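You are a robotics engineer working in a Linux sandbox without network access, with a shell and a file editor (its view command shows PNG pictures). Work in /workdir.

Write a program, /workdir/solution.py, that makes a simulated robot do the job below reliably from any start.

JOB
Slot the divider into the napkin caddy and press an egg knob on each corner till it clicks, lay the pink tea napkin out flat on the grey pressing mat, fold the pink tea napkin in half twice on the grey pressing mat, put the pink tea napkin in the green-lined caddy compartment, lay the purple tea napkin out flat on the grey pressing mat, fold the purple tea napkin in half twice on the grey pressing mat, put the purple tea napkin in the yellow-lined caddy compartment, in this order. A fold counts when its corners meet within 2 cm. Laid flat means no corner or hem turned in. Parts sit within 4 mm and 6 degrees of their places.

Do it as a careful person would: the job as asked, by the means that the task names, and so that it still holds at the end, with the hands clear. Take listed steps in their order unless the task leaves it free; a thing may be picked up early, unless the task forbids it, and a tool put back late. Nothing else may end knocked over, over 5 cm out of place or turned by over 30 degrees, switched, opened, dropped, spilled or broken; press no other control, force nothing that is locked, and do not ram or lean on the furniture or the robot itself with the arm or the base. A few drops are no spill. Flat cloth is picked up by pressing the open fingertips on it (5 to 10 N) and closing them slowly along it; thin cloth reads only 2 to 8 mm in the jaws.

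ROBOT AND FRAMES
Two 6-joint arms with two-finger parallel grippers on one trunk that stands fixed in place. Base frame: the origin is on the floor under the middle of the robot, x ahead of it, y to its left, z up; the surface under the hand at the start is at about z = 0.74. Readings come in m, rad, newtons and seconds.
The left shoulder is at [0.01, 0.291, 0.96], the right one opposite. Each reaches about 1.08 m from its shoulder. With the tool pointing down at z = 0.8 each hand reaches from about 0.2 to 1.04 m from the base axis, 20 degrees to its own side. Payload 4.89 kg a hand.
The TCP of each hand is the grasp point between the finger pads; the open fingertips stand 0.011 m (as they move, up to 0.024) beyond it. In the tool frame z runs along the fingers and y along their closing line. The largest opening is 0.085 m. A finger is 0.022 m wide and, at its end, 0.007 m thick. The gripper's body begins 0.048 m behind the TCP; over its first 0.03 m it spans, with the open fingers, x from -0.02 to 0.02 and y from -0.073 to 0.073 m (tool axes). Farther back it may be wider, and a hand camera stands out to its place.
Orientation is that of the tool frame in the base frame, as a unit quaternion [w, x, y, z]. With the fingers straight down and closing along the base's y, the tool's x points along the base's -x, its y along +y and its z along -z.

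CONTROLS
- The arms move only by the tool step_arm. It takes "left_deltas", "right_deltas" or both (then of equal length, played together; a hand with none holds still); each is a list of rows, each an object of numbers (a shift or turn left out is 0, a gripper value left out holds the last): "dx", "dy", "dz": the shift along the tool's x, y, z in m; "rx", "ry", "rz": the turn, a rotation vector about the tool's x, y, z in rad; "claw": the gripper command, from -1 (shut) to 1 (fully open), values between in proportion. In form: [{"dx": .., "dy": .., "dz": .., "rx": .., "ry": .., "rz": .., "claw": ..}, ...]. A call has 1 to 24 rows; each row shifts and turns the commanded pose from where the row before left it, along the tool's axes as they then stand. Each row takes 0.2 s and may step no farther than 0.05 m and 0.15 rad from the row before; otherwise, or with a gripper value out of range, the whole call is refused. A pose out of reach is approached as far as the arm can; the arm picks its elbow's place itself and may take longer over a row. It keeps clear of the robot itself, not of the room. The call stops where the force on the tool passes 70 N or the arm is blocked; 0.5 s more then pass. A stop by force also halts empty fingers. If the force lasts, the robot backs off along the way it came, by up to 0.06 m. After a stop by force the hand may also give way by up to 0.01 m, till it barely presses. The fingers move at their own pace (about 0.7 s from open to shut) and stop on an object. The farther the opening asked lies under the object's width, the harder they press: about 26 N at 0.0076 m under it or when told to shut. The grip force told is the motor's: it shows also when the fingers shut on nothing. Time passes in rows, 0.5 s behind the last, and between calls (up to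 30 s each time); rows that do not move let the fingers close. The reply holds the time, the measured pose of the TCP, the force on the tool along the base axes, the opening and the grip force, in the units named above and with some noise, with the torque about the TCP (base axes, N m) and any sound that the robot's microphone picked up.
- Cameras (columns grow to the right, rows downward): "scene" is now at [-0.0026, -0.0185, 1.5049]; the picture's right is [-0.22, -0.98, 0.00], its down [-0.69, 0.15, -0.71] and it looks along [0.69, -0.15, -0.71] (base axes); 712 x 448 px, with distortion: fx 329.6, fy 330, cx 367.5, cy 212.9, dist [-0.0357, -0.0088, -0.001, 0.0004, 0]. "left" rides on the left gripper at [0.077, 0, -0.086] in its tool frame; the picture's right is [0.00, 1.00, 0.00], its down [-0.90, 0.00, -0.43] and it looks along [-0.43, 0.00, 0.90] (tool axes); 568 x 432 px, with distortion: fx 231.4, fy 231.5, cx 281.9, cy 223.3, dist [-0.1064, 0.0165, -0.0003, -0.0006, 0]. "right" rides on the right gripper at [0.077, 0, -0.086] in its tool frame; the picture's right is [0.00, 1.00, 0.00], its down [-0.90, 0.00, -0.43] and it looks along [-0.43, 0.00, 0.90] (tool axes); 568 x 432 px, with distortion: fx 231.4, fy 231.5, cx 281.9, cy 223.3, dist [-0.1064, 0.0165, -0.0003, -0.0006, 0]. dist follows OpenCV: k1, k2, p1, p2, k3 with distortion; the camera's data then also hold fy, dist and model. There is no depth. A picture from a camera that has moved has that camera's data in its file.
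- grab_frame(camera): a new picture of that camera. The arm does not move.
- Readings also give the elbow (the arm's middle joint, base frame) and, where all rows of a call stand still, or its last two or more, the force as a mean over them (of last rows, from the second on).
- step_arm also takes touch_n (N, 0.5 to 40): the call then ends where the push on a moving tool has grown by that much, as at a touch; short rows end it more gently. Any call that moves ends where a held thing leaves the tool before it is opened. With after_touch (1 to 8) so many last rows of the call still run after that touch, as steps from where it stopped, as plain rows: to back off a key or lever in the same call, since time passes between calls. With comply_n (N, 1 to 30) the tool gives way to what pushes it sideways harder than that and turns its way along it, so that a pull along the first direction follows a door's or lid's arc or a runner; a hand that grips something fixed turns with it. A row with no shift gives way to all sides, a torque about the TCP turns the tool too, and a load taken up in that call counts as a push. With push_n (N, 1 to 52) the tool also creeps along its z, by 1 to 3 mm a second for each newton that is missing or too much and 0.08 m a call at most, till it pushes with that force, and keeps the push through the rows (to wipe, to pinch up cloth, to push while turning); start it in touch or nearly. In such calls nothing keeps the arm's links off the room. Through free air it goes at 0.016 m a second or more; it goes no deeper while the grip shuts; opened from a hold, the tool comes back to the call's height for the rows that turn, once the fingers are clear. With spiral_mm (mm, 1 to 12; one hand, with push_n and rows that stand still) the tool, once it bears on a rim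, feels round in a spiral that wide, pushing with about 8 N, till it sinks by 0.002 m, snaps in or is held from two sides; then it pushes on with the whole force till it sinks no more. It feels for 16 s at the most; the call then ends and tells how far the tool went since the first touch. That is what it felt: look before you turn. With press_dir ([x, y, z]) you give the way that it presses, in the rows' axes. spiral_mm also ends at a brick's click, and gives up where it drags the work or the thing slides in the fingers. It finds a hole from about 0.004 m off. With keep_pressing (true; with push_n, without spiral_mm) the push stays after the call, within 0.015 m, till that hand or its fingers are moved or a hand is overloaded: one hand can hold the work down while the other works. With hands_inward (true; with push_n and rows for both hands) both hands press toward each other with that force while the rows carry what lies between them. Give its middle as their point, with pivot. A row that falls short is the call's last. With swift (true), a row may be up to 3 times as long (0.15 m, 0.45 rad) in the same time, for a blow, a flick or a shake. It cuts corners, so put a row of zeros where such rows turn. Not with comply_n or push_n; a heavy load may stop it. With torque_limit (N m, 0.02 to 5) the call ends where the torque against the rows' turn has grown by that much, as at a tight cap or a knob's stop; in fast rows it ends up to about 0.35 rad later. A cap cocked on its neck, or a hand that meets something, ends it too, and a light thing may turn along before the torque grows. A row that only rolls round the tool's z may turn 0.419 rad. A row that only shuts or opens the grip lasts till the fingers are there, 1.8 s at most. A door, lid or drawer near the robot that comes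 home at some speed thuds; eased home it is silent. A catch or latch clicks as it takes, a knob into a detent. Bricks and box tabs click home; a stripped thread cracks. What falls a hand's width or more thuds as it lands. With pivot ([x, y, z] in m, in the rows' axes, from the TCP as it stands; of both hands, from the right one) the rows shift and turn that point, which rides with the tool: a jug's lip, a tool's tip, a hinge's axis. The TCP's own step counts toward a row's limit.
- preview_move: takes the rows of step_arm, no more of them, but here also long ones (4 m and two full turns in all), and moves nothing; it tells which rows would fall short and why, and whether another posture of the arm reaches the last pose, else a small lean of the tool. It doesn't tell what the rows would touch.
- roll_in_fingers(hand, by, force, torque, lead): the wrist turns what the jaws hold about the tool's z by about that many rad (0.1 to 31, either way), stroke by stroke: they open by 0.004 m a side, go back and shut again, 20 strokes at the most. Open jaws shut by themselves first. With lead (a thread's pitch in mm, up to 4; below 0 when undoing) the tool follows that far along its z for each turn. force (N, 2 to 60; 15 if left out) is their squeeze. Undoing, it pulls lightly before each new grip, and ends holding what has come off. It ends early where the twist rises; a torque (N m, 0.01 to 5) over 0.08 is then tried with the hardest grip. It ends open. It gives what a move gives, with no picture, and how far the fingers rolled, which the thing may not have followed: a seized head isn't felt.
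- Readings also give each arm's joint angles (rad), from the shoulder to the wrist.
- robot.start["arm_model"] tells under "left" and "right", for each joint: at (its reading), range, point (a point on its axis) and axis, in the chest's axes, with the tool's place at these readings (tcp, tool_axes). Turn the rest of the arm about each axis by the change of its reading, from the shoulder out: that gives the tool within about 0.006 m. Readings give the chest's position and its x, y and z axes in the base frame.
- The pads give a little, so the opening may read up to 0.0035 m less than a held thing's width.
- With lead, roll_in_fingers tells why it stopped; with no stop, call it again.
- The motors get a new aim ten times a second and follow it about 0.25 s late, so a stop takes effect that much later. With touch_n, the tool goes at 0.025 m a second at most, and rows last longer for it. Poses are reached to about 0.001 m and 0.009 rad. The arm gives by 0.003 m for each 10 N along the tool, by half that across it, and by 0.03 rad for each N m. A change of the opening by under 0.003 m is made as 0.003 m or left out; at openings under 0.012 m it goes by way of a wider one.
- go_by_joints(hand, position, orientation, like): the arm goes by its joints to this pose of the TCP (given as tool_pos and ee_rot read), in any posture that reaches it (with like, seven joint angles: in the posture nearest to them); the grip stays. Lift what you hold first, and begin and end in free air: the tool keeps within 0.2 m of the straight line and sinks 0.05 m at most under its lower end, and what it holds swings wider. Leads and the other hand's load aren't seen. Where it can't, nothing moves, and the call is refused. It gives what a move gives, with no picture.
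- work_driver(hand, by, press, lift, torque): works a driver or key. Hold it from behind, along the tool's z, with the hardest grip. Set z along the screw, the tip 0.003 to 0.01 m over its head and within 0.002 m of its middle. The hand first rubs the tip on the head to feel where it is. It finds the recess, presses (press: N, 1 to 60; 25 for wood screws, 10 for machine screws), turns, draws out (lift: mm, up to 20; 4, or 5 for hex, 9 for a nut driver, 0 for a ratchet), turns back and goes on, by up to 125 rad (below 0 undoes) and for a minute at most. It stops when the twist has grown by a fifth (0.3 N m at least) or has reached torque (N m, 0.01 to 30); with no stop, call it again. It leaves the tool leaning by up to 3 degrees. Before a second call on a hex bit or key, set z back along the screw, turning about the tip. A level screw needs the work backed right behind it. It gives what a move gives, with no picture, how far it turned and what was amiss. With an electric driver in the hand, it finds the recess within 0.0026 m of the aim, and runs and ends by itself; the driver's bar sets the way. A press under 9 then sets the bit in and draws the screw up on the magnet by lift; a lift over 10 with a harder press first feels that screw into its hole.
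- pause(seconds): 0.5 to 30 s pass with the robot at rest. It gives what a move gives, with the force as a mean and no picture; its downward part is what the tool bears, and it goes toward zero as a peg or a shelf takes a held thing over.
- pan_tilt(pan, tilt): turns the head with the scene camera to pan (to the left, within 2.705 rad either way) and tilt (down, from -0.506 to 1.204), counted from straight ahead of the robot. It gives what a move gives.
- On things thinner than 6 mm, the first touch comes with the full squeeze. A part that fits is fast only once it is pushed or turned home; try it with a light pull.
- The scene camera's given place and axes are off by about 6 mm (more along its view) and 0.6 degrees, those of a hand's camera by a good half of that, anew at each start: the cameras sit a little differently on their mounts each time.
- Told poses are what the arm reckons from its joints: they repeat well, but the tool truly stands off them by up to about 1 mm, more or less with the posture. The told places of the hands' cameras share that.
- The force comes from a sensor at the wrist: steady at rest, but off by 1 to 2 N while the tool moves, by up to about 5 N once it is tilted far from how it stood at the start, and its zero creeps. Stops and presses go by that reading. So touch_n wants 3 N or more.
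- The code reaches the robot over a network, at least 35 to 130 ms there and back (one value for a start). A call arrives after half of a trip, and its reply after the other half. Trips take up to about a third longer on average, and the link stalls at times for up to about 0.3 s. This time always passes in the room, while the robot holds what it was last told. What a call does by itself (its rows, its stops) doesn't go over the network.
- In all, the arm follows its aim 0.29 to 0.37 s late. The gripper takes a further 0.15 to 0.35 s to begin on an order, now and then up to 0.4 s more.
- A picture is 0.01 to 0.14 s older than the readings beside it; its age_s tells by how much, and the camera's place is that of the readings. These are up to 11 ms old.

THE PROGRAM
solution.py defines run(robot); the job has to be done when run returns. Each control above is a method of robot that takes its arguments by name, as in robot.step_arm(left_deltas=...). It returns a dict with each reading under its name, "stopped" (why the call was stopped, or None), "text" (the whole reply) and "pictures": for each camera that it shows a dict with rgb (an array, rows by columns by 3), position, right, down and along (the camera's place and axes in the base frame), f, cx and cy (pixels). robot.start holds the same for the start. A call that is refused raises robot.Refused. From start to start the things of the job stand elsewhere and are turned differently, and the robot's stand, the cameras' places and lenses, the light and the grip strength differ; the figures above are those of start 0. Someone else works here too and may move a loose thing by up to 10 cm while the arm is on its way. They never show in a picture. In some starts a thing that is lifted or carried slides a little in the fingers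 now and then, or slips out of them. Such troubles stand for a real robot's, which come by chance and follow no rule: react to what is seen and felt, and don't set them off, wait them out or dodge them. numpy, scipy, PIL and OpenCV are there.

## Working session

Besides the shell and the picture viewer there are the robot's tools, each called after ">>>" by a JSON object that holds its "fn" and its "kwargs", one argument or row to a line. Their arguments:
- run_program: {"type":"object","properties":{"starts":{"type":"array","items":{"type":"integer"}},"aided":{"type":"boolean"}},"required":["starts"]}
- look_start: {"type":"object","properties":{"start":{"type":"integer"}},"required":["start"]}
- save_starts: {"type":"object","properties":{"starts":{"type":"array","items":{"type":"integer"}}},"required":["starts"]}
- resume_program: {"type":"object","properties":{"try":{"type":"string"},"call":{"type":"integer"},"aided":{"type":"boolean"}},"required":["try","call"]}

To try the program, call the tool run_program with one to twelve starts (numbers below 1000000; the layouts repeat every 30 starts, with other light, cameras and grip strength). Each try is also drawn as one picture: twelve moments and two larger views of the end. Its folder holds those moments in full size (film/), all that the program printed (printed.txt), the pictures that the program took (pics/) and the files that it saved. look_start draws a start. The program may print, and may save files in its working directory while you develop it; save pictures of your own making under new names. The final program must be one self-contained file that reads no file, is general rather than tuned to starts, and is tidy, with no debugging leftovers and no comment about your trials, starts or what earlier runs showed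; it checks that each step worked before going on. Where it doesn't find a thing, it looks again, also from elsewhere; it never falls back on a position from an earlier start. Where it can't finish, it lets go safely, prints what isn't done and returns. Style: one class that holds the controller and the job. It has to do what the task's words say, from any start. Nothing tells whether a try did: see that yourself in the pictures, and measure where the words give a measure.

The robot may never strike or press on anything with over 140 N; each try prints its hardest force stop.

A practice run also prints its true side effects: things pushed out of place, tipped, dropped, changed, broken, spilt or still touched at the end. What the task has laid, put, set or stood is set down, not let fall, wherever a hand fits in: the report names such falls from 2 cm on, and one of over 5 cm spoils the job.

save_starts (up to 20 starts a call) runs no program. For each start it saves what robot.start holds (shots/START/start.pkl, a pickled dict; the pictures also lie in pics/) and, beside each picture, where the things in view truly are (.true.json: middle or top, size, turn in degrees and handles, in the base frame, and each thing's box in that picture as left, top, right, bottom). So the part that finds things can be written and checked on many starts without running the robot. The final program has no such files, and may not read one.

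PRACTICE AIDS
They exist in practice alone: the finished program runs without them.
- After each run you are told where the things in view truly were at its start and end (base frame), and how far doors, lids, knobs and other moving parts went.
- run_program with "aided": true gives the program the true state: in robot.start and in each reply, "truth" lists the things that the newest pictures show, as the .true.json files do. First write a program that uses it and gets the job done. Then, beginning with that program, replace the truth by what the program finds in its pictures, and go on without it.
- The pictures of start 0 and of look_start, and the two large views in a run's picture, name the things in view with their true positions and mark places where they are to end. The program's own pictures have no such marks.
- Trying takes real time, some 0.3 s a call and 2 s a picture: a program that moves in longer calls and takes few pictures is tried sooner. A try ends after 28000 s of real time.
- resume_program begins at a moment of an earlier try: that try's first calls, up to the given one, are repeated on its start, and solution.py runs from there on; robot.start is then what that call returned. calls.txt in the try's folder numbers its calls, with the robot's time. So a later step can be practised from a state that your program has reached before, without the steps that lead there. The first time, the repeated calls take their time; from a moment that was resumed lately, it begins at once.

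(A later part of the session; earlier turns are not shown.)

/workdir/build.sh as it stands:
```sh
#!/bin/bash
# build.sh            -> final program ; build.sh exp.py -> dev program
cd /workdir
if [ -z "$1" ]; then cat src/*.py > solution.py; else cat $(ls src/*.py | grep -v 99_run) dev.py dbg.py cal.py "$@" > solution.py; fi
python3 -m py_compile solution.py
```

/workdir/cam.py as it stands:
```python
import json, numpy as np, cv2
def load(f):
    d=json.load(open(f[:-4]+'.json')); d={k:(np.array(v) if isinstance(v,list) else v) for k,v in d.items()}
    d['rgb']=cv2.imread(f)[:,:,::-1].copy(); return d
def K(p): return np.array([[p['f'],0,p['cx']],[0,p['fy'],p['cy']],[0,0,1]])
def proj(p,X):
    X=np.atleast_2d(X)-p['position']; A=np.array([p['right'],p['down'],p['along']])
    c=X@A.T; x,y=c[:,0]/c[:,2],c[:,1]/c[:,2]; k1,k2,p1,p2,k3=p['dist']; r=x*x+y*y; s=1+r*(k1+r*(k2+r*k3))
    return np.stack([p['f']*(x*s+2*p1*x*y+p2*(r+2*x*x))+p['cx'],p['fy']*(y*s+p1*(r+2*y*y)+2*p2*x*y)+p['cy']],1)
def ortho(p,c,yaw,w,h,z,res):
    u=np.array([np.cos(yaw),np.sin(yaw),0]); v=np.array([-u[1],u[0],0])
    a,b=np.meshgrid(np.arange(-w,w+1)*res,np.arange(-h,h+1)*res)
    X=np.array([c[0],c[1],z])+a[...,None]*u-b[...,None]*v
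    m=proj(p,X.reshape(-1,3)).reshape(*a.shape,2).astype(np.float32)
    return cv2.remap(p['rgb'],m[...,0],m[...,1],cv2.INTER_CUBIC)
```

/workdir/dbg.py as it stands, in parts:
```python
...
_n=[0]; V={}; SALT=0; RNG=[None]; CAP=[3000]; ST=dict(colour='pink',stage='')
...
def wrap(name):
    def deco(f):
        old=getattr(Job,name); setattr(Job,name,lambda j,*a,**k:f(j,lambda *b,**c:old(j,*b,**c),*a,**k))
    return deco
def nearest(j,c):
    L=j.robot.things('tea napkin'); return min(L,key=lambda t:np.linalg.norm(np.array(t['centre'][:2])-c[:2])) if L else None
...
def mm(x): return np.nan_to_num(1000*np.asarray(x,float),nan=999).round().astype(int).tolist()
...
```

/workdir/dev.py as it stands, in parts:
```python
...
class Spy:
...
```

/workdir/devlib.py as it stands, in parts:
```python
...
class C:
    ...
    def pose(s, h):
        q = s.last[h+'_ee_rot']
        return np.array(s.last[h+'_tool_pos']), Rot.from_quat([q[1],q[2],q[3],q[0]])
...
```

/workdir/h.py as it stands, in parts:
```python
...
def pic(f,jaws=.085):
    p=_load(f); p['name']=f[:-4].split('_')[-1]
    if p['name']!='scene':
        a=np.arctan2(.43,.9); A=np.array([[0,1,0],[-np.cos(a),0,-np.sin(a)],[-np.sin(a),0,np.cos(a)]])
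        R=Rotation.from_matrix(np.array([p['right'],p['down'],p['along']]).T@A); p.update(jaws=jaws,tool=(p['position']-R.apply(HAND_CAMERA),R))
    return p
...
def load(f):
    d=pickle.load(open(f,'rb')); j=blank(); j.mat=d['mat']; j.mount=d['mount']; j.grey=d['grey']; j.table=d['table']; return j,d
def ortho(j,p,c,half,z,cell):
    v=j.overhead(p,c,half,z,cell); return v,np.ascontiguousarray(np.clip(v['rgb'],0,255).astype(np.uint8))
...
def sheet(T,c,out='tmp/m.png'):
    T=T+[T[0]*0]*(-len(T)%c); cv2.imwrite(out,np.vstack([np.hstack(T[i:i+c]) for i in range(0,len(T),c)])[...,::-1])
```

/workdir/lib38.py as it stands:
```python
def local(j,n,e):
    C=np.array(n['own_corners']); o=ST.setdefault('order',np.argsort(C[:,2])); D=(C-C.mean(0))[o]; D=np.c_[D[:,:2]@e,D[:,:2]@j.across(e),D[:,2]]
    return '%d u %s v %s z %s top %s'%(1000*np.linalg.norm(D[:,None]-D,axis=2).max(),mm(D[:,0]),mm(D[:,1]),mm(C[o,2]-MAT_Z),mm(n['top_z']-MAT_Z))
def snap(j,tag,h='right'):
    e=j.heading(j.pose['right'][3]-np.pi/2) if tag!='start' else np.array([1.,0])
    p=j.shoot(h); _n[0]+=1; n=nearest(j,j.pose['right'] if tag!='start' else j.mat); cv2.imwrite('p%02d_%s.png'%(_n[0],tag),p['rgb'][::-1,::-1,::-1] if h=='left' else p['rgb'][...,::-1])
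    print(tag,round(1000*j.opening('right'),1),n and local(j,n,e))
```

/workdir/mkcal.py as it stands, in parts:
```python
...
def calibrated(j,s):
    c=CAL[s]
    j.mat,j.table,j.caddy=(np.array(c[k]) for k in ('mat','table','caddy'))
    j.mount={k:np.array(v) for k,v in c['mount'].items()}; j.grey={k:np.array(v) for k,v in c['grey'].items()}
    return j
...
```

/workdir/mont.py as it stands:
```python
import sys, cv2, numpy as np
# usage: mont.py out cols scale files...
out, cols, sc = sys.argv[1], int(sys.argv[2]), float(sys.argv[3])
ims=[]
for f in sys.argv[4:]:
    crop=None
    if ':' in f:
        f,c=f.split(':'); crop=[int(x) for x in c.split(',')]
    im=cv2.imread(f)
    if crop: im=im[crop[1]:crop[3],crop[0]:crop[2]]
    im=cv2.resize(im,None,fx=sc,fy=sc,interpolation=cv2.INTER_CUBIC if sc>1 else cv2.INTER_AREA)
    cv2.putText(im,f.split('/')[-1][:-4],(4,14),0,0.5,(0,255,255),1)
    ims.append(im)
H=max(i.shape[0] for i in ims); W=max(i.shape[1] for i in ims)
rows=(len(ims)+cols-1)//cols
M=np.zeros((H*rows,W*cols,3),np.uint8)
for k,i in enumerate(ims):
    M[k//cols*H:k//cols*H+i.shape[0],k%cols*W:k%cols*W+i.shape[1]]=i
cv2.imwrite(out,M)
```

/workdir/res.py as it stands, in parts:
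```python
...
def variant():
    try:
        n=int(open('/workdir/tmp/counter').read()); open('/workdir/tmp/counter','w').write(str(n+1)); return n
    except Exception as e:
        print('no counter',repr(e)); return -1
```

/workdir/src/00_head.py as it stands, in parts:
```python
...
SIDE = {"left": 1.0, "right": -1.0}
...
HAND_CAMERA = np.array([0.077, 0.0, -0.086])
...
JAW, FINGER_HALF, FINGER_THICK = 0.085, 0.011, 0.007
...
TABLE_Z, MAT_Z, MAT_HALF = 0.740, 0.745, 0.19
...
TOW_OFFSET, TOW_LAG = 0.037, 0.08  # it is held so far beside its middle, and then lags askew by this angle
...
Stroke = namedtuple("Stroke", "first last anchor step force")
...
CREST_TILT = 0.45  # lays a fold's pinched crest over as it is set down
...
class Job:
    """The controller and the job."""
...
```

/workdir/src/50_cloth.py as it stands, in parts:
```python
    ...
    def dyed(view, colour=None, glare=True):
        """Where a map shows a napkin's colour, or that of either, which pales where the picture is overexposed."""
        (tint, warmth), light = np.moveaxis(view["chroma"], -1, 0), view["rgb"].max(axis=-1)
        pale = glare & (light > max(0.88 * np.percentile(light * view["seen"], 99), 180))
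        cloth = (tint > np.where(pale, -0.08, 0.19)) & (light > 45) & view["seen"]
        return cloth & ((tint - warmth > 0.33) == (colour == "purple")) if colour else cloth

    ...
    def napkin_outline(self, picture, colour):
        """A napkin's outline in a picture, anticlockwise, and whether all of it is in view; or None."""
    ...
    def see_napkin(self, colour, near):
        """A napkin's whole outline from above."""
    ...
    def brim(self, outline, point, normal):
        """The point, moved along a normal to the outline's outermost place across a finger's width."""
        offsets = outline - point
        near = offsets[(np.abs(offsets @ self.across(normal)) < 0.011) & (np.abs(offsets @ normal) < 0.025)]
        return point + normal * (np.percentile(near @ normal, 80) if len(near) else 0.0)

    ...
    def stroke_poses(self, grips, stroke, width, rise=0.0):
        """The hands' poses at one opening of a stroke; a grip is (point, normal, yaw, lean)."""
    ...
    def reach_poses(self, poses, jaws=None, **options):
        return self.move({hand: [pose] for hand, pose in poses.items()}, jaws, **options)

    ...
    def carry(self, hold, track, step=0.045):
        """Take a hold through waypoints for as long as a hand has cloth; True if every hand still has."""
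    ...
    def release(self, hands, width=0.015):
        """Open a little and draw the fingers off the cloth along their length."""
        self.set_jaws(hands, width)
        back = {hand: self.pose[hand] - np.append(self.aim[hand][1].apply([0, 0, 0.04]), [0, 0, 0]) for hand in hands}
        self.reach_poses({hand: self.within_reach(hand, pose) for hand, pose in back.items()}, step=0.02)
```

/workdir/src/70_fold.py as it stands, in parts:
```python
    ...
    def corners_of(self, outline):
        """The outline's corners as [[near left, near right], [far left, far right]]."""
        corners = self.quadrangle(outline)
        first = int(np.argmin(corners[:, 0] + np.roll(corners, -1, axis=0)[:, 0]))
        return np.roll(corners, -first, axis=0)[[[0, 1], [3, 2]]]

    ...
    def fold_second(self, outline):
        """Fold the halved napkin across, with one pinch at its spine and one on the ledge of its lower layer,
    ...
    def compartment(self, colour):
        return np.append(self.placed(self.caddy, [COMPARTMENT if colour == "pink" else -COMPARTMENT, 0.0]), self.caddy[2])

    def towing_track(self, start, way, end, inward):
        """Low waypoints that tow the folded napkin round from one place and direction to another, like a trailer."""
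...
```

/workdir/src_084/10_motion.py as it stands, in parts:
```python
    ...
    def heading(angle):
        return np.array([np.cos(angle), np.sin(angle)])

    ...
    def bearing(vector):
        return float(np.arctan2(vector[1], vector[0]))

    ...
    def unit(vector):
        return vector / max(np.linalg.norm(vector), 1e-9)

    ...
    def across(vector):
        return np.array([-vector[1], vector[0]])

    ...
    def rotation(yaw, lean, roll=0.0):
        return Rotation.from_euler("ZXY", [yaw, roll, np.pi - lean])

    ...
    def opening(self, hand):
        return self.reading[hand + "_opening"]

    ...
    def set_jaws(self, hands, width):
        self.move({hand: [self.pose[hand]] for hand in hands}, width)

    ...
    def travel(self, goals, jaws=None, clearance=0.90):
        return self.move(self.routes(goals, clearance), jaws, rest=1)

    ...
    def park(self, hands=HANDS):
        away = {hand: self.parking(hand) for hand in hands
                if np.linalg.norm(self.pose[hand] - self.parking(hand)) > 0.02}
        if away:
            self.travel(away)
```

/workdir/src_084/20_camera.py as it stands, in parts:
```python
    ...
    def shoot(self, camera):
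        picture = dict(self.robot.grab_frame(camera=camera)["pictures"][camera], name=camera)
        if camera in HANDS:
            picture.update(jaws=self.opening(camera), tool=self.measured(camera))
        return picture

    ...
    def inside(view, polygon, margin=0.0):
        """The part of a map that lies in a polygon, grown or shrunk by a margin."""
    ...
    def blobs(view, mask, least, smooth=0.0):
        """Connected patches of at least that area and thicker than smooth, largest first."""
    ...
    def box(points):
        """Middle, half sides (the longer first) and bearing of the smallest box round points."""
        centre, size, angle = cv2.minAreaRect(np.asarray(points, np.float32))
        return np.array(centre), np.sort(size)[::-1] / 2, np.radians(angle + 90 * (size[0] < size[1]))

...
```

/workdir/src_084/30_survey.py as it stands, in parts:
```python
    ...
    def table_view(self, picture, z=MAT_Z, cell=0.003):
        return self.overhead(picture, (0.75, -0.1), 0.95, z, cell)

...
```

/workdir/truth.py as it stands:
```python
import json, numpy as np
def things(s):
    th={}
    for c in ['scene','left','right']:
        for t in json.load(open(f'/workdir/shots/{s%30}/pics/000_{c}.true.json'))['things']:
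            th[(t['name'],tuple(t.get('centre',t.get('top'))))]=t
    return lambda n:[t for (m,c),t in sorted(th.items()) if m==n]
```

```bash
cd /workdir; ls runs/085_start126/pics | tail -30 | tr '\n' ' '; cat src/20_camera.py; cat src/30_survey.py
```

```text
296_right.json 296_right.png 299_left.json 299_left.png 302_right.json 302_right.png 305_right.json 305_right.png 316_right.json 316_right.png 319_scene.json 319_scene.png 321_right.json 321_right.png 323_right.json 323_right.png 325_right.json 325_right.png 327_right.json 327_right.png 329_right.json 329_right.png 331_right.json 331_right.png 334_left.json 334_left.png 336_left.json 336_left.png 339_scene.json 339_scene.png     # ------------------------------------------------------------- cameras

    def shoot(self, camera):
        picture = dict(self.robot.grab_frame(camera=camera)["pictures"][camera], name=camera)
        if camera in HANDS:
            picture.update(jaws=self.opening(camera), tool=self.measured(camera))
        return picture

    def viewpoint(self, hand, target, height, yaw):
        """A pose from which the hand's camera sees a point clear of the fingers."""
        for back in np.arange(0.0, 0.5, 0.01):
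            offset = back * self.heading(self.outward(hand, target))
            lean = np.arctan2(offset @ self.heading(yaw), height) - 0.14
            lens = np.append(np.asarray(target[:2]) - offset, MAT_Z + height)
            pose = np.array([*(lens - self.rotation(yaw, lean).apply(HAND_CAMERA)), yaw, lean, 0.0])
            if self.reachable(hand, pose):
                break
        return pose

    def look(self, hand, target, height, yaw):
        empty = self.reading[hand + "_gripper_force"] < 1.0
        self.travel({hand: self.viewpoint(hand, target, height, yaw)}, JAW if empty else None, 0.86)
        return self.shoot(hand)

    def lens(self, picture):
        """The camera's place and axes (rows: right, down, along), with its mount's error taken out."""
        axes = np.array([picture["right"], picture["down"], picture["along"]])
        error = self.mount[picture["name"]]
        return picture["position"] + error[:3] @ axes, Rotation.from_rotvec(error[3:]).as_matrix() @ axes

    def project(self, picture, points):
        """Pixels of points in the base frame; those outside the lens's field get (-1, -1)."""
        position, axes = self.lens(picture)
        local = (np.asarray(points) - position) @ axes.T
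        x, y = (local[..., i] / np.maximum(local[..., 2], 1e-3) for i in (0, 1))
        k1, k2, p1, p2, k3 = picture["dist"]
        r2 = x * x + y * y
        gain = 1 + r2 * (k1 + r2 * (k2 + r2 * k3))
        u = picture["f"] * (x * gain + 2 * p1 * x * y + p2 * (r2 + 2 * x * x)) + picture["cx"]
        v = picture["fy"] * (y * gain + 2 * p2 * x * y + p1 * (r2 + 2 * y * y)) + picture["cy"]
        return np.where((r2 < 3.2)[..., None], np.stack([u, v], axis=-1), -1.0)

    def rays(self, picture, pixels):
        matrix = np.array([[picture["f"], 0, picture["cx"]], [0, picture["fy"], picture["cy"]], [0, 0, 1.0]])
        flat = cv2.undistortPointsIter(np.reshape(pixels, (-1, 1, 2)).astype(float), matrix,
                                       np.asarray(picture["dist"], float), None, None,
                                       (cv2.TERM_CRITERIA_COUNT, 30, 0))[:, 0]
        return np.column_stack([flat, np.ones(len(flat))]) @ self.lens(picture)[1]

    def on_plane(self, picture, pixels, z):
        """Where the rays of pixels meet the level z."""
        position, rays = self.lens(picture)[0], self.rays(picture, pixels)
        return (position + rays * ((z - position[2]) / rays[:, 2:]))[:, :2].reshape(np.shape(pixels))

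    def sample(self, picture, points):
        """The picture's colours at points of the base frame, and which of them are in view."""
        pixels = self.project(picture, points).astype(np.float32)
        u, v = pixels[..., 0], pixels[..., 1]
        rows, columns = picture["rgb"].shape[:2]
        seen = (u > 1) & (u < columns - 2) & (v > 1) & (v < rows - 2)
        if picture["name"] in HANDS:
            aside, below = np.abs(u - picture["cx"]), v - picture["cy"]
            gap = 1700 * picture["jaws"] / 2 - 8
            seen &= (below < np.maximum(8, 0.75 * (aside - gap - 45))) | ((aside < gap) & (below < 120))
        return cv2.remap(picture["rgb"].astype(np.float32), u, v, cv2.INTER_LINEAR), seen

    def chroma(self, picture, rgb):
        """Tint (green to magenta) and warmth (blue to orange), which shade leaves alone."""
        red, green, blue = np.moveaxis(np.log(rgb + 4.0), -1, 0)
        return np.stack([red + blue - 2 * green, red - blue], axis=-1) - self.grey[picture["name"]]

    def overhead(self, picture, centre, half, z, cell):
        """The picture redrawn as a map of the level z: rows run along y, columns along x."""
        steps = np.arange(-round(half / cell), round(half / cell) + 1) * cell
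        x, y = np.meshgrid(centre[0] + steps, centre[1] + steps)
        rgb, seen = self.sample(picture, np.stack([x, y, np.full_like(x, z)], axis=-1))
        rgb = cv2.GaussianBlur(rgb, (0, 0), 0.8)
        return dict(rgb=rgb, chroma=self.chroma(picture, rgb), seen=seen, cell=cell,
                    xy=np.stack([x, y], axis=-1))

    @staticmethod
    def coloured(view, colour):
        low, high = np.array(COLOURS[colour]).T
        within = np.all((view["chroma"] > low) & (view["chroma"] < high), axis=-1)
        return within & view["seen"] & (view["rgb"].max(axis=-1) > 45)

    @staticmethod
    def inside(view, polygon, margin=0.0):
        """The part of a map that lies in a polygon, grown or shrunk by a margin."""
        mask = np.zeros(view["seen"].shape, np.uint8)
        corners = [np.round((polygon - view["xy"][0, 0]) / view["cell"]).astype(np.int32)]
        cv2.fillPoly(mask, corners, 1)
        if margin:
            cv2.polylines(mask, corners, True, int(margin > 0), max(round(2 * abs(margin) / view["cell"]), 1))
        return mask > 0

    @staticmethod
    def blobs(view, mask, least, smooth=0.0):
        """Connected patches of at least that area and thicker than smooth, largest first."""
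        size = 2 * int(smooth / view["cell"] / 2) + 1
        kernel = cv2.getStructuringElement(cv2.MORPH_ELLIPSE, (size, size))
        mask = cv2.morphologyEx(mask.astype(np.uint8), cv2.MORPH_OPEN, kernel)
        count, labels, stats, _ = cv2.connectedComponentsWithStats(mask)
        areas = stats[:, cv2.CC_STAT_AREA] * view["cell"] ** 2
        return [labels == i for i in sorted(range(1, count), key=lambda i: -areas[i]) if areas[i] >= least]

    @staticmethod
    def hull(points):
        return cv2.convexHull(np.asarray(points, np.float32))[:, 0].astype(float)

    @staticmethod
    def box(points):
        """Middle, half sides (the longer first) and bearing of the smallest box round points."""
        centre, size, angle = cv2.minAreaRect(np.asarray(points, np.float32))
        return np.array(centre), np.sort(size)[::-1] / 2, np.radians(angle + 90 * (size[0] < size[1]))

    # ------------------------------------------------- fitting to outlines

    @staticmethod
    def rectangle(centre, half, low, high, weights):
        """Edges of a rectangle: ends, outward normal, the level that shows from outside and from
        inside, and the mix of red, green and blue that rises outward across them."""
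        edges = []
        for normal in np.array([[1.0, 0], [0, 1], [-1, 0], [0, -1]]):
            middle, run = centre + normal * half, normal[::-1] * np.maximum(np.array(half) - 0.015, 0.003)
            edges.append((middle - run, middle + run, normal, low, high, np.array(weights, float)))
        return edges

    def edge_marks(self, picture, frame, edges, reach):
        """Pixels at which the picture shows the edges of a thing that stands near frame."""
        steps = np.linspace(-reach, reach, 41)
        eye = self.lens(picture)[0][:2] - frame[:2]
        eye = np.array([eye @ self.heading(frame[2]), eye @ self.across(self.heading(frame[2]))])
        marks = []
        for start, end, normal, outer, inner, weights in edges:
            z = outer if (eye - start) @ normal > 0 else inner
            local = np.linspace(start, end, 30)[:, None] + steps[:, None] * normal
            points = self.placed(frame, np.concatenate([local, np.full(local.shape[:2] + (1,), z)], axis=-1))
            rgb, seen = self.sample(picture, points)
            profile = cv2.GaussianBlur((rgb @ weights).astype(np.float32), (0, 0), 1.5, sigmaY=0.01)
            slope = np.gradient(profile, axis=1)
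            rows, peak = np.arange(len(slope)), slope[:, 3:-3].argmax(axis=1) + 3
            left, top, right = (slope[rows, peak + i] for i in (-1, 0, 1))
            rise = profile[rows, np.minimum(peak + 6, 40)] - profile[rows, np.maximum(peak - 6, 0)]
            good = seen.all(axis=1) & (rise > 12) & (top > left) & (top > right)
            part = 0.5 * (left - right) / np.minimum(left - 2 * top + right, -1e-6)
            found = points[rows, peak] + part[:, None] * (points[rows, peak + 1] - points[rows, peak])
            if good.sum() >= 4:
                marks.append((picture, self.project(picture, found[good]), z, normal, start @ normal))
        return marks

    def finger_marks(self, picture):
        """Pixels at which a hand's picture shows the inner edges of its two open fingertips."""
        position, rotation = picture["tool"]
        ys = np.outer([1, -1], picture["jaws"] / 2 + np.linspace(-0.012, 0.012, 81))
        points = position + rotation.apply(np.column_stack([0 * ys.ravel(), ys.ravel(), 0 * ys.ravel() + OPEN_TIP]))
        light = np.log(self.sample(picture, points.reshape(2, 81, 3))[0].sum(axis=-1) + 12)
        edge = np.gradient(cv2.GaussianBlur(light, (0, 0), 2.0, sigmaY=0.01), axis=1).argmin(axis=1)
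        return self.project(picture, points.reshape(2, 81, 3)[[0, 1], edge])

    def off_middle(self, picture, pixels):
        """How far the middle between two pixels, at the fingertips, seems to lie aside of the tool's axis."""
        position, rotation = picture["tool"]
        origin, rays = (rotation.inv().apply(part) for part in (self.lens(picture)[0] - position,
                                                                 self.rays(picture, pixels)))
        return np.mean(origin[1] + rays[:, 1] * (OPEN_TIP - origin[2]) / rays[:, 2])

    def fit(self, pictures, frame, edges, reaches, calibrate=()):
        """Refine a thing's frame, and the mounts of the cameras named, on its edges in pictures.
        Returns the frame and how many marks lie on the edges."""
        def gaps(values):
            for index, camera in enumerate(calibrate):
                self.mount[camera] = values[3 + 6 * index:9 + 6 * index]
            return 1000 * np.concatenate([(self.on_plane(picture, pixels, z) - values[:2])
                                          @ self.placed(np.array([0, 0, values[2]]), normal) - offset
                                          for picture, pixels, z, normal, offset in marks])

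        def misses(values):
            off = gaps(values)
            aside = [4000 * self.off_middle(*pair) for pair in fingers]
            return np.concatenate([off / (1 + (off / (50 * reach)) ** 2) ** 0.25, aside,
                                   values[3:] * np.tile(MOUNT_WEIGHTS, len(calibrate)), 10 * (values[:3] - frame)])

        fingers = [(picture, self.finger_marks(picture)) for picture in pictures if calibrate and "tool" in picture]
        values = np.concatenate([frame] + [self.mount[camera] for camera in calibrate])
        for reach in reaches:
            marks = [mark for picture in pictures for mark in self.edge_marks(picture, values[:3], edges, reach)]
            if not marks:
                return frame, 0
            values = least_squares(misses, values, x_scale=0.01).x
        return values[:3], int(np.sum(np.abs(gaps(values)) < 2.0))

    def round_outline(self, picture, centre, z, radii, weights):
        """Fit an ellipse to the rim of a round thing at the level z, across which a mix of red, green
        and blue falls. Returns its middle, half axes (the longer first) and bearing, or None."""
        steps = np.linspace(*radii, 40)
        rays = self.heading(np.linspace(0, 2 * np.pi, 48, endpoint=False)).T
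        for _ in range(3):
            points = centre + rays[:, None] * steps[:, None]
            rgb, _ = self.sample(picture, np.concatenate([points, np.full((48, 40, 1), z)], axis=-1))
            profile = cv2.GaussianBlur((rgb @ weights).astype(np.float32), (0, 0), 1.5, sigmaY=0.7)
            if np.median(profile[:, 0] - profile[:, -1]) < 8:
                return None
            rim = points[np.arange(48), np.gradient(profile, axis=1).argmin(axis=1)]
            for keep in (42, 36, 36):
                middle, size, angle = cv2.fitEllipse((1000 * rim).astype(np.float32))
                local = self.placed(np.array([0, 0, -np.radians(angle)]), 1000 * rim - middle)
                rim = rim[np.argsort(np.abs(np.linalg.norm(2 * local / size, axis=1) - 1))[:keep]]
            if not np.linalg.norm(np.array(middle) / 1000 - centre) < radii[1]:
                return None
            centre = np.array(middle) / 1000
        return centre, np.sort(size)[::-1] / 2000, np.radians(angle + 90 * (size[0] < size[1]))

    # -------------------------------------------------------------- survey

    def mat_edges(self):
        return self.rectangle(np.zeros(2), (MAT_HALF, MAT_HALF), TABLE_Z, MAT_Z, (1, 0, -1))

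    def caddy_edges(self):
        edges = self.rectangle(np.zeros(2), CADDY_HALF, TABLE_Z, RIM_Z, (1, 0, -1))
        for sign in (1, -1):
            lining = self.rectangle(np.array([sign * COMPARTMENT, 0]), (0.09, 0.09), RIM_Z, LINING_Z, (0, -1, 1))
            for start, end, normal, outer, inner, weights in lining:
                on_floor = normal[0] == -sign
                edges.append((start, end, normal, inner if on_floor else outer, inner, weights))
        return edges

    def table_view(self, picture, z=MAT_Z, cell=0.003):
        return self.overhead(picture, (0.75, -0.1), 0.95, z, cell)

    def spot_mat(self, picture):
        """The mat's rough frame: a grey square with wood around it."""
        view = self.table_view(picture, cell=0.004)
        grey, wood = (self.coloured(view, colour).astype(np.float32) for colour in ("grey", "wood"))
        inner, outer = (round(2 * half / view["cell"]) | 1 for half in (MAT_HALF, MAT_HALF + 0.03))
        ring = cv2.blur(wood, (outer, outer)) * outer ** 2 - cv2.blur(wood, (inner, inner)) * inner ** 2
        likeness = cv2.blur(grey, (inner, inner)) ** 2 * ring / (outer ** 2 - inner ** 2)
        best = np.unravel_index(likeness.argmax(), likeness.shape)
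        return np.append(view["xy"][best], 0.0) if likeness[best] > 0.25 else None

    def spot_table(self, picture):
        """The corners of the wooden top on which the mat lies."""
        view = self.overhead(picture, self.mat, 0.7, TABLE_Z, 0.002)
        mat = self.inside(view, self.placed(self.mat, MAT_HALF * SQUARE), 0.01)
        top = max(self.blobs(view, self.coloured(view, "wood") | mat, 0.1, 0.02), key=lambda patch: patch[mat].sum())
        xs, ys = (np.ma.masked_where(~top, view["xy"][..., axis]) for axis in (0, 1))
        xs = xs[mat.any(axis=1)]
        near, far, right, left = (np.percentile(ends.compressed(), share) for ends, share in (
            (xs.min(axis=1), 40), (xs.max(axis=1), 30), (ys.min(axis=0), 20), (ys.max(axis=0), 80)))
        return np.array([[far, left], [far, right], [near, right], [near, left]])

    def on_mat(self, places):
        return self.offsets_in(self.mat, places).max() < MAT_HALF

    def balance(self, picture):
        """Take the camera's colour cast from the mat."""
        view = self.overhead(picture, self.mat, MAT_HALF - 0.02, MAT_Z, 0.005)
        if view["seen"].mean() > 0.3:
            self.grey[picture["name"]] += np.median(view["chroma"][view["seen"]], axis=0)

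    def calibrate(self, pictures):
        """Place the mat and correct the cameras' mounts by its edges."""
        self.mat, _ = self.fit(pictures, self.mat, self.mat_edges(), (0.04, 0.025))
        self.mat, marks = self.fit(pictures, self.mat, self.mat_edges(), (0.018, 0.008), tuple(self.mount))
        for picture in {picture["name"]: picture for picture in pictures}.values():
            self.balance(picture)
        return marks > 40 * len(pictures)

    def survey(self):
        self.park()
        pan, tilt = self.reading["head pan, tilt"]
        for turn in (0.0, 0.3, -0.3):
            if turn:
                self.reading = self.robot.pan_tilt(pan=pan + turn, tilt=tilt)
            pictures = [self.shoot("scene")]
            self.mat = self.spot_mat(pictures[0])
            if self.mat is None:
                continue
            self.table = self.spot_table(pictures[0])
            for hand in HANDS:
                for swing, height in ((1.5, 0.38), (0.0, 0.30), (-1.5, 0.38)):
                    yaw = self.outward(hand, self.mat) - SIDE[hand] * swing
                    pictures.append(self.look(hand, self.mat, height, yaw))
                self.park([hand])
            if self.calibrate(pictures):
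                self.table = self.spot_table(pictures[0])
                return
        raise self.Stuck("the pressing mat was not found")

    def spot_caddy(self, picture):
        """The caddy's rough frame, with x toward the green lining, which a napkin may cover."""
        view = self.table_view(picture, LINING_Z + 0.01, 0.004)
        on_table = self.inside(view, self.table)
        green, yellow = (view["xy"][max(self.blobs(view, self.coloured(view, colour) & on_table, 0.006, 0.015),
                                        key=np.sum, default=np.zeros_like(on_table))] for colour in ("green", "yellow"))
        if len(yellow) and self.caddy is not None and len(green) < 0.7 * len(yellow):
            centre, _, bearing = self.box(yellow)
            yaw = self.caddy[2] + self.wrap(bearing - self.caddy[2], np.pi / 2)
            return np.append(centre + COMPARTMENT * self.heading(yaw), yaw)
        if not (len(green) and len(yellow)):
            return None
        green, yellow = green.mean(axis=0), yellow.mean(axis=0)
        return np.append((green + yellow) / 2, self.bearing(green - yellow))

    def views_of_table(self):
        """Pictures that cover the table between them, taken one by one as they are asked for."""
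        self.park()
        yield self.shoot("scene")
        for hand, aside in (("right", 0.0), ("right", -0.36), ("left", 0.34)):
            self.park([other for other in HANDS if other != hand])
            for ahead in (0.0, 0.22):
                target = self.mat[:2] + [ahead, aside]
                yield self.look(hand, target, 0.38, self.outward(hand, target))

    def locate_caddy(self):
        """Measure the caddy's frame from above, wherever it is now; returns the picture."""
        def guesses():
            if self.caddy is not None:
                yield self.caddy
            yield from map(self.spot_caddy, self.views_of_table())

        for guess in guesses():
            for _ in range(0 if guess is None else 2):
                self.park(["left"])
                picture = self.look("right", guess, 0.30, self.wrap(guess[2], np.pi) + np.pi / 2)
                rough = self.spot_caddy(picture)
                if rough is None:
                    break
                frame, marks = self.fit([picture], rough, self.caddy_edges(), (0.025, 0.01, 0.005))
                if marks > 130 and np.linalg.norm(frame[:2] - guess[:2]) < 0.04:
                    self.caddy = frame
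                    return picture
                guess = rough
        raise self.Stuck("the caddy was not found")
```

```bash
cd /workdir; python3 mont.py tmp/m.png 3 1 runs/085_start126/pics/316_right.png runs/085_start126/pics/321_right.png runs/085_start126/pics/325_right.png; cat h.py | head -40
```

```text
# offline harness: real source + saved pictures
import sys,pickle,numpy as np,cv2,glob,os,json
from cam import load as _load
from truth import things
np.set_printoptions(precision=4, suppress=True, linewidth=170)
log=truth=draw=lambda *a,**k:0
exec(''.join(open(f).read() for f in sorted(glob.glob('/workdir/src/*.py'))))
def blank():
    j=Job.__new__(Job); j.mount={c:np.zeros(6) for c in ('scene',)+HANDS}; j.grey={c:np.array([.05,.15]) for c in j.mount}; j.table=j.mat=j.caddy=None; return j
def pic(f,jaws=.085):
    p=_load(f); p['name']=f[:-4].split('_')[-1]
    if p['name']!='scene':
        a=np.arctan2(.43,.9); A=np.array([[0,1,0],[-np.cos(a),0,-np.sin(a)],[-np.sin(a),0,np.cos(a)]])
        R=Rotation.from_matrix(np.array([p['right'],p['down'],p['along']]).T@A); p.update(jaws=jaws,tool=(p['position']-R.apply(HAND_CAMERA),R))
    return p
def files(run): return [f for f in sorted(glob.glob(run+'/pics/*.png'),key=lambda f:int(os.path.basename(f).split('_')[0])) if '/000_' not in f]
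def surveyed(run):
    c=run+'/survey.pkl'; j=blank()
    if os.path.exists(c): j.__dict__.update(pickle.load(open(c,'rb'))); return j
    P=[pic(f) for f in files(run)[:7]]; j.mat=j.spot_mat(P[0]); j.table=j.spot_table(P[0]); j.calibrate(P); j.table=j.spot_table(P[0])
    pickle.dump(j.__dict__,open(c,'wb')); return j
def load(f):
    d=pickle.load(open(f,'rb')); j=blank(); j.mat=d['mat']; j.mount=d['mount']; j.grey=d['grey']; j.table=d['table']; return j,d
def ortho(j,p,c,half,z,cell):
    v=j.overhead(p,c,half,z,cell); return v,np.ascontiguousarray(np.clip(v['rgb'],0,255).astype(np.uint8))
def px(v,p): return tuple(np.round((np.array(p[:2])-v['xy'][0,0])/v['cell']).astype(int).tolist())
def up(im,text=''):
    im=np.ascontiguousarray(im.transpose(1,0,2)[::-1,::-1]); cv2.putText(im,text,(4,14),0,0.45,(255,255,0),1); return im
def sheet(T,c,out='tmp/m.png'):
    T=T+[T[0]*0]*(-len(T)%c); cv2.imwrite(out,np.vstack([np.hstack(T[i:i+c]) for i in range(0,len(T),c)])[...,::-1])
```

View /workdir/tmp/m.png

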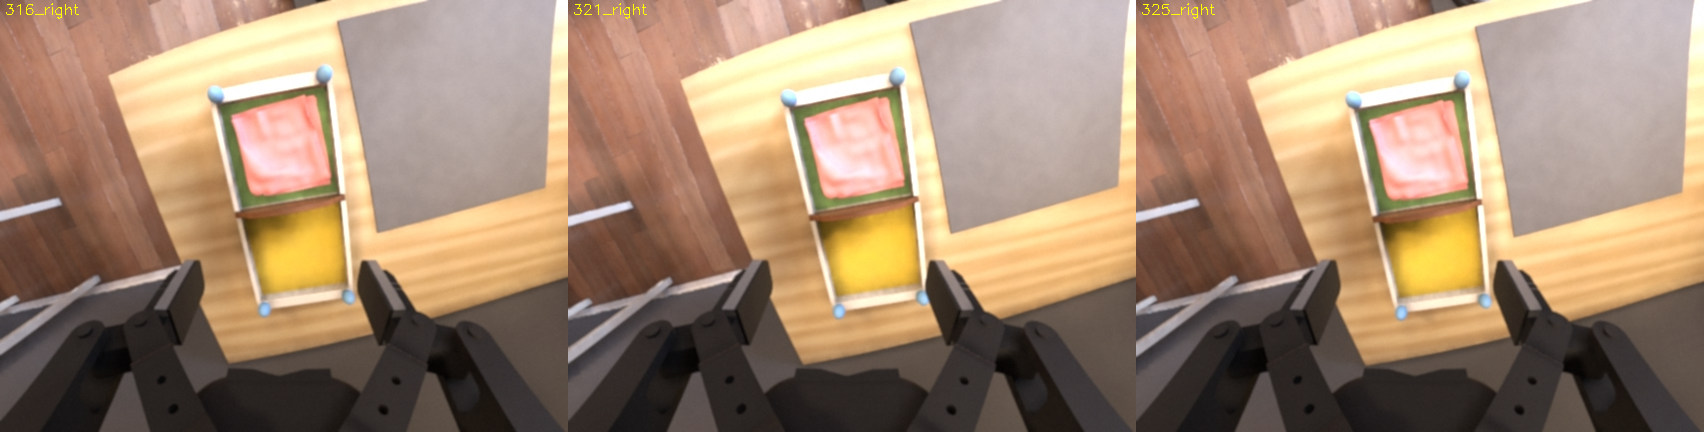

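```bash
cd /workdir; cat > t65.py <<'E'
from h import *
j,d=load('runs/085_start126/d15.pkl'); j.caddy=d['caddy']
p=pic('runs/085_start126/pics/316_right.png')
view=j.table_view(p,cell=.004); sure=j.dyed(view,'pink',glare=False)&j.inside(view,j.table,-.01)
print(sure.sum()*.004**2,[b.sum()*.004**2 for b in j.blobs(view,sure,.0001,.012)])
print(j.napkin_outline(p,'pink') is None)
c=j.compartment('pink')[:2]
v,im=ortho(j,p,c,.12,MAT_Z,.001)
t,w=np.moveaxis(v['chroma'],-1,0)
g=lambda m:np.repeat((255*m).astype(np.uint8)[...,None],3,2)
print(v['rgb'][120,60:180:8].round(),t[120,60:180:8].round(2),w[120,60:180:8].round(2),j.grey)
sheet([im,g(j.dyed(v,'pink',False)),g(j.dyed(v,'pink')),g(j.dyed(v,'purple')),g(np.clip(t,0,1))],5)
E
python3 t65.py
```

```text
0.0068319999999999995 [np.float64(0.001936), np.float64(0.0013759999999999998), np.float64(0.001344), np.float64(0.000512), np.float64(0.00030399999999999996), np.float64(0.000224), np.float64(0.000128)]
True
[[254. 179. 161.]
 [253. 179. 162.]
 [255. 196. 185.]
 [255. 197. 186.]
 [254. 189. 175.]
 [255. 194. 183.]
 [255. 210. 202.]
 [255. 209. 201.]
 [255. 197. 187.]
 [255. 199. 191.]
 [255. 210. 206.]
 [254. 211. 213.]
 [255. 227. 230.]
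 [255. 211. 208.]
 [254. 191. 183.]] [0.17 0.18 0.13 0.13 0.14 0.14 0.09 0.09 0.14 0.13 0.11 0.12 0.06 0.1  0.17] [0.35 0.34 0.22 0.21 0.27 0.23 0.13 0.14 0.21 0.19 0.11 0.08 0.01 0.11 0.23] {'scene': array([0.047 , 0.1089]), 'left': array([0.0876, 0.1815]), 'right': array([0.0676, 0.0941])}
```

View /workdir/tmp/m.png

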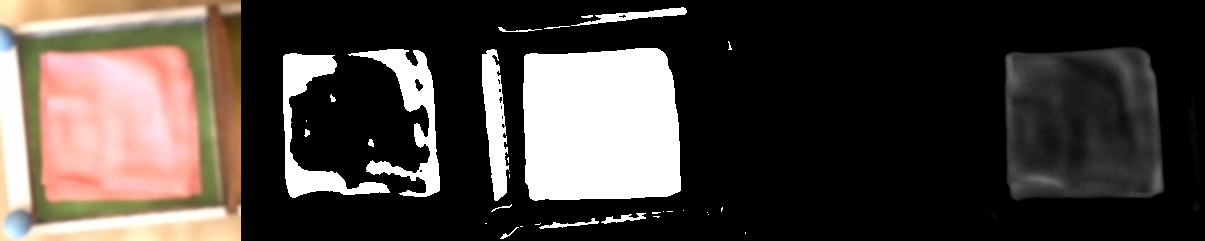

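```bash
cd /workdir; cat src/10_motion.py | sed -n 60,200p; cat res.py | cut -c1-200; cat cal.py | tail -12 | cut -c1-250
```

```text
        """Whether the arm can take a pose and stays clear of the wall behind the table."""
        joints = self.skeleton(hand, pose)
        jaws = pose[0] + JAW / 2 * abs(np.sin(pose[3]))
        if self.table is not None and np.max(np.append(jaws, joints[:3, 0]) + WALL_GAPS) > self.table[:, 0].max():
            return False
        span = np.linalg.norm(joints[-1] - np.array(SHOULDER) * [1, SIDE[hand], 1])
        return span < ARM_SPAN and abs(pose[3] - self.outward(hand, joints[2])) < 2.9

    def apart(self, poses):
        """Whether the two wrists keep clear of each other in these poses."""
        if len(poses) < 2:
            return True
        cores = []
        for hand, pose in poses.items():
            joints = self.skeleton(hand, pose)
            joints[1] = pose[:3] + (joints[1] - pose[:3]) * PALM / FLANGE
            cores.append(np.vstack([joints[:1], *np.linspace(joints[1:-1], joints[2:], 6)]))
        return np.linalg.norm(cores[0][:, None] - cores[1], axis=2).min() > WRIST_GAP

    def within_reach(self, hand, pose):
        """The pose, drawn toward the shoulder as far as it needs."""
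        pose = np.array(pose, float)
        for _ in range(25):
            pose[3] = np.clip(pose[3], *(self.outward(hand, self.skeleton(hand, pose)[2]) + [-2.88, 2.88]))
            if self.reachable(hand, pose):
                break
            pose[:2] -= 0.01 * self.heading(self.outward(hand, pose))
        return pose

    # -------------------------------------------------------------- motion

    def measured(self, hand):
        w, x, y, z = self.reading[hand + "_ee_rot"]
        return np.array(self.reading[hand + "_tool_pos"]), Rotation.from_quat([x, y, z, w])

    def height(self, hand):
        return self.reading[hand + "_tool_pos"][2]

    def opening(self, hand):
        return self.reading[hand + "_opening"]

    def resync(self, hand):
        """Take the commanded pose to be the measured one."""
        position, rotation = self.aim[hand] = self.measured(hand)
        closing, tool = rotation.apply([[0, 1.0, 0], [0, 0, 1.0]])
        yaw = self.bearing(closing) - np.pi / 2
        yaw = self.pose[hand][3] + self.wrap(yaw - self.pose[hand][3])
        roll = np.arcsin(closing[2])
        lean = np.arctan2(tool[:2] @ self.heading(yaw), -tool[2] / np.cos(roll))
        self.pose[hand] = np.array([*position, yaw, lean, roll])

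    def move(self, paths, jaws=None, step=0.048, rest=0, **options):
        """Take each hand through its poses, in step with the other, with one opening of the jaws
        for all of them or one for each; True if all rows ran."""
        paths = {hand: np.vstack([self.pose[hand], path]) for hand, path in paths.items()}
        legs = np.array([np.diff(path, axis=0) for path in paths.values()])
        counts = np.maximum(np.linalg.norm(legs[..., :3], axis=2) / step,
                            np.linalg.norm(legs[..., 3:], axis=2) / 0.135).max(axis=0)
        counts = np.maximum(np.ceil(counts - 1e-6), 1).astype(int)
        stations = {}
        for hand, path in paths.items():
            parts = [np.linspace(a, b, n + 1)[1:] for a, b, n in zip(path, path[1:], counts)]
            stations[hand] = np.vstack(parts + [path[-1]] * rest)
        counts[-1] += rest
        widths = np.repeat(np.broadcast_to(jaws, len(counts)), counts)
        for part in (slice(first, first + 24) for first in range(0, counts.sum(), 24)):
            if not self.play({hand: rows[part] for hand, rows in stations.items()}, widths[part], options):
                return False
        return True

    def rows(self, start, poses):
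        """The rows that lead a tool from a position and rotation through poses."""
        rows = []
        for pose in poses:
            (position, rotation), start = start, (pose[:3], self.rotation(*pose[3:]))
            shift = rotation.inv().apply(pose[:3] - position)
            turn = (rotation.inv() * start[1]).as_rotvec()
            rows.append(dict(zip(("dx", "dy", "dz", "rx", "ry", "rz"), map(float, [*shift, *turn]))))
        return rows

    def play(self, stations, widths, options):
        """One step_arm call with a row for each station."""
        deltas = {}
        grips = [{} if width is None else {"claw": float(np.clip(2 * width / JAW - 1, -1, 1))} for width in widths]
        for hand, poses in stations.items():
            deltas[hand + "_deltas"] = [dict(row, **grip) for row, grip in zip(self.rows(self.aim[hand], poses), grips)]
            self.pose[hand] = np.array(poses[-1])
            self.aim[hand] = (poses[-1][:3], self.rotation(*poses[-1][3:]))
        self.reading = self.robot.step_arm(**deltas, **options)
        self.heard.update(sound for sound in ("snap",) if sound in self.reading["text"])
        whole = not self.reading["stopped"] and "out of reach" not in self.reading["text"]
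        for hand in stations:
            astray = np.linalg.norm(self.measured(hand)[0] - self.aim[hand][0]) > 0.004
            free = np.linalg.norm(self.reading[hand + "_ft_force"]) < 5.0
            if not whole or (astray and free):
                self.resync(hand)
        return whole

    def arrive(self, hand, pose, jaws=None):
        """Go to a pose and take out what the readings show to be left over."""
        pose = np.array(pose, float)
        self.move({hand: [pose]}, jaws, rest=1)
        for _ in range(3):
            position, rotation = self.measured(hand)
            turn = (rotation.inv() * self.rotation(*pose[3:])).magnitude()
            if np.linalg.norm(position[:2] - pose[:2]) < 0.0005 and turn < 0.007:
                break
            self.aim[hand] = ((position + pose[:3]) / 2, rotation)
            self.move({hand: [pose]}, rest=1)

    def shifted(self, hand, dz):
        return self.raised(self.pose[hand], dz)

    def set_jaws(self, hands, width):
        self.move({hand: [self.pose[hand]] for hand in hands}, width)

    def routes(self, goals, clearance):
        """Ways to poses over a height that clears everything on the table. Two hands that are to
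        work close together take their attitudes first and then close in."""
        apart = goals["left"][:2] - goals["right"][:2] if len(goals) > 1 else np.ones(2)
        paths = {}
        for hand, goal in goals.items():
            start, over = self.pose[hand].copy(), np.array(goal, float)
            start[2], over[2] = max(start[2], clearance), max(over[2], clearance)
            wide = over + SIDE[hand] * np.append(0.05 * self.unit(apart) + [0, 0.12], np.zeros(4))
            stops = (start, wide, over) if np.linalg.norm(apart) < 0.35 else (start, over)
            paths[hand] = [self.within_reach(hand, stop) for stop in stops] + [goal]
        return paths

    def travel(self, goals, jaws=None, clearance=0.90):
        return self.move(self.routes(goals, clearance), jaws, rest=1)

    def parking(self, hand):
        return self.posed((0.46, SIDE[hand] * 0.56), 1.08, 0.0)

    def park(self, hands=HANDS):
        away = {hand: self.parking(hand) for hand in hands
                if np.linalg.norm(self.pose[hand] - self.parking(hand)) > 0.02}
        if away:
            self.travel(away)

CAL[0]={'mat': [0.6019073258429167, -0.15758098710705543, 0.0027592972961804365], 'table': [[1.0459073258429168, 0.3984190128929446], [1.0459073258429168, -0.7515809871070553], [0.37390732584291675, -
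def variant():
    try:
        n=int(open('/workdir/tmp/counter').read()); open('/workdir/tmp/counter','w').write(str(n+1)); return n
    except Exception as e:
        print('no counter',repr(e)); return -1
CAL={7: {'mat': [0.6530049715528541, -0.057406982176180066, -0.0026841793129621723], 'table': [[0.40513256192207336, 0.4717038571834564], [0.41348496079444885, -0.6809312701225281], [1.107506513595581, -0.6759021282196045], [1.0991541147232056, 0.476
def calibrated(j,s):
    c=CAL[s]
    j.mat,j.table,j.caddy=(np.array(c[k]) for k in ('mat','table','caddy'))
    j.mount={k:np.array(v) for k,v in c['mount'].items()}; j.grey={k:np.array(v) for k,v in c['grey'].items()}
    return j
```

```bash
cd /workdir; cat > e44.py <<'E'
# (fold tilt, regrip height, width, back from far edge, release tilt)
VAR=[(0.,.006,.04,.008,.45),(0.15,.006,.04,.008,.45),(0.,.008,.04,.008,.45)]
def snap(j,tag,e,h='left'):
    p=j.shoot(h); _n[0]+=1; n=nearest(j,j.pose['right'] if tag!='before' else j.mat); cv2.imwrite('p%02d_%s.png'%(_n[0],tag),p['rgb'][::-1,::-1,::-1] if h=='left' else p['rgb'][...,::-1])
    print('SNAP',_n[0],tag,round(1000*j.opening('right'),1),n and local(j,n,e))
def side(j,at,way,dist=.19):
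    yaw=j.bearing(way); lean=.85; lens=np.append(at-dist*way,MAT_Z+.055)
    return np.array([*(lens-j.rotation(yaw,lean).apply(HAND_CAMERA)),yaw,lean,0.])
def run(robot):
    global CREST_TILT
    r=Spy(robot); j=calibrated(Job(r),0); n=variant(); CREST_TILT,height,width,back,tilt=VAR[n]; print(VAR[n])
    hand=j.fold_second(j.see_napkin('pink',j.mat[:2])); print(hand,ST['bite']); toward=np.array([-1.,-SIDE[hand]])
    outline=j.see_napkin('pink',j.mat[:2]); print('box',mm(2*j.box(outline)[1]))
    near,far=j.corners_of(outline)
    normal=j.unit(np.sum(far-near,axis=0)+j.across(far[1]-far[0]+near[1]-near[0])); s=np.sign(toward[1])
    crest=j.brim(outline,far.mean(axis=0)+s*TOW_OFFSET*j.across(normal),normal); print('crest',crest,'laid at',np.clip(0.64,j.mat[0]-.02,j.mat[0]+.13))
    grips={'right':(crest-back*normal,normal,j.bearing(normal)+np.pi/2,0.)}; K=Stroke(width,0.,None,0.,0.)
    j.park(); j.travel({'left':side(j,crest-.02*normal-s*TOW_OFFSET*j.across(normal),-j.across(normal),.24)},JAW,.88); park=j.park; j.park=lambda *a:0; snap(j,'before',normal)
    j.travel(j.stroke_poses(grips,K,0.,.06),width,.84); j.reach_poses(j.stroke_poses(grips,K,0.,height),step=.018,rest=1); snap(j,'down',normal)
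    j.set_jaws(grips,0.); snap(j,'shut',normal)
    middle,hold=j.hold(grips,K)
    inward=j.heading(j.wrap(j.caddy[2],np.pi)-np.pi/2); lane=j.compartment('pink')[:2]+s*TOW_OFFSET*j.across(inward)
    track=j.towing_track(middle,normal,lane-.14*inward,inward); turn,end=track[-1][3],.055
    j.carry(hold,track[:3],.02); snap(j,'tow',j.heading(j.pose['right'][3]-np.pi/2))
    j.carry(hold,track[3:],.02); snap(j,'wall',inward,'right')
    crossing=((-.124,.02,0),(-.122,.05,0),(-.115,.075,0),(-.08,.075,0),(-.01,.05,0),(end,.025,tilt),(end+.005,.012,tilt))
    j.carry(hold,[(*(lane+way*inward),rise,turn+s*TOW_LAG,*(-t*inward)) for way,rise,t in crossing],.02); snap(j,'in',inward,'right')
    j.release(hold); j.park=park
    j.see_napkin('pink',j.compartment('pink')[:2]); print('END',local(j,nearest(j,j.compartment('pink')),inward))
E
echo 0 > tmp/counter; ./build.sh res.py lib38.py e44.py
```

```text
(no output)
```

>>> {"fn": "resume_program", "kwargs": {
  "try": "066_start115",
  "call": 217,
  "aided": true
}}

```text
start 115: the program ran to its end; ended at 532 s after 51 calls; force stops 0; side effects: none; picture: runs/086_start115/film.png
truly, at the start (base frame, m): napkin caddy middle [0.648, -0.555, 0.76], turned 92.0 degrees; caddy divider middle [0.552, -0.143, 0.771], turned -88.0 degrees; egg knob middle [0.64, -0.166, 0.76], turned -18.0 degrees; egg knob middle [0.584, -0.308, 0.76], turned -5.0 degrees; egg knob middle [0.479, -0.265, 0.76], turned -18.0 degrees; egg knob middle [0.658, -0.115, 0.76], turned -76.0 degrees; tea napkin middle [0.49, 0.192, 0.757], its own corners [[0.531, 0.292, 0.741], [0.503, 0.184, 0.741], [0.466, 0.079, 0.741], [0.483, 0.156, 0.768]], 19% lying open; grey pressing mat top [0.603, -0.158, 0.745], turned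 -90.0 degrees; green-lined caddy compartment top [0.744, -0.552, 0.748], turned 92.0 degrees; tea napkin middle [0.804, 0.157, 0.756], its own corners [[0.689, 0.162, 0.75], [0.777, 0.122, 0.741], [0.911, 0.125, 0.741], [0.791, 0.249, 0.745]], 24% lying open; yellow-lined caddy compartment top [0.552, -0.558, 0.748], turned 92.0 degrees
truly, at the end (base frame, m): napkin caddy middle [0.647, -0.557, 0.76], turned 92.0 degrees; caddy divider middle [0.647, -0.556, 0.778], turned -88.0 degrees; egg knob middle [0.448, -0.479, 0.788], turned -63.0 degrees; egg knob middle [0.846, -0.634, 0.788], turned -25.0 degrees; egg knob middle [0.84, -0.466, 0.788], turned -36.0 degrees; egg knob middle [0.454, -0.647, 0.788], turned -121.0 degrees; tea napkin middle [0.736, -0.546, 0.752], its own corners [[0.657, -0.495, 0.76], [0.666, -0.479, 0.749], [0.666, -0.466, 0.757], [0.659, -0.498, 0.758]], 27% lying open; grey pressing mat top [0.603, -0.158, 0.745], turned -90.0 degrees; green-lined caddy compartment top [0.743, -0.553, 0.748], turned 92.0 degrees; tea napkin middle [0.804, 0.157, 0.756], its own corners [[0.689, 0.162, 0.75], [0.777, 0.122, 0.741], [0.911, 0.125, 0.741], [0.791, 0.249, 0.745]], 24% lying open; yellow-lined caddy compartment top [0.551, -0.56, 0.748], turned 92.0 degrees
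(0.0, 0.006, 0.04, 0.008, 0.45)
left [(2.3, 28), (9.6, 26)]
box [157, 154]
crest [ 0.6648 -0.193 ] laid at 0.64
SNAP 6 before 85.3 16 u [8, -7, 3, -4] v [-1, -2, 1, 2] z [1, 2, 11, 12] top 15
SNAP 7 down 40.3 16 u [8, -7, 3, -4] v [-1, -2, 1, 2] z [1, 2, 11, 12] top 15
SNAP 8 shut 2.3 31 u [-3, -17, 13, 7] v [4, 3, -3, -4] z [1, 6, 10, 11] top 22
SNAP 9 tow 2.3 31 u [-4, -17, 13, 8] v [4, 3, -3, -4] z [1, 7, 10, 11] top 26
SNAP 10 wall 2.3 32 u [-5, -18, 14, 8] v [4, 3, -3, -4] z [1, 7, 10, 12] top 25
SNAP 11 in 2.3 33 u [-6, -19, 14, 12] v [4, 4, -4, -5] z [4, 12, 13, 15] top 26
END 32 u [-5, -18, 13, 10] v [4, 5, -3, -5] z [4, 12, 13, 15] top 24
```

```bash
cd /workdir; d=runs/086_start115; python3 mont.py tmp/m.png 3 1.6 $(for f in $d/p0[6-9]*.png; do echo $f:100,130,470,330; done) $d/p10*.png:100,200,470,400 $d/p11*.png:100,200,470,400
```

```text
[ WARN:0@0.115] global loadsave.cpp:275 findDecoder imread_('runs/086_start115/p10*.png'): can't open/read file: check file path/integrity
Traceback (most recent call last):
  File "/workdir/mont.py", line 10, in <module>
    if crop: im=im[crop[1]:crop[3],crop[0]:crop[2]]
                ~~^^^^^^^^^^^^^^^^^^^^^^^^^^^^^^^^^
TypeError: 'NoneType' object is not subscriptable
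```

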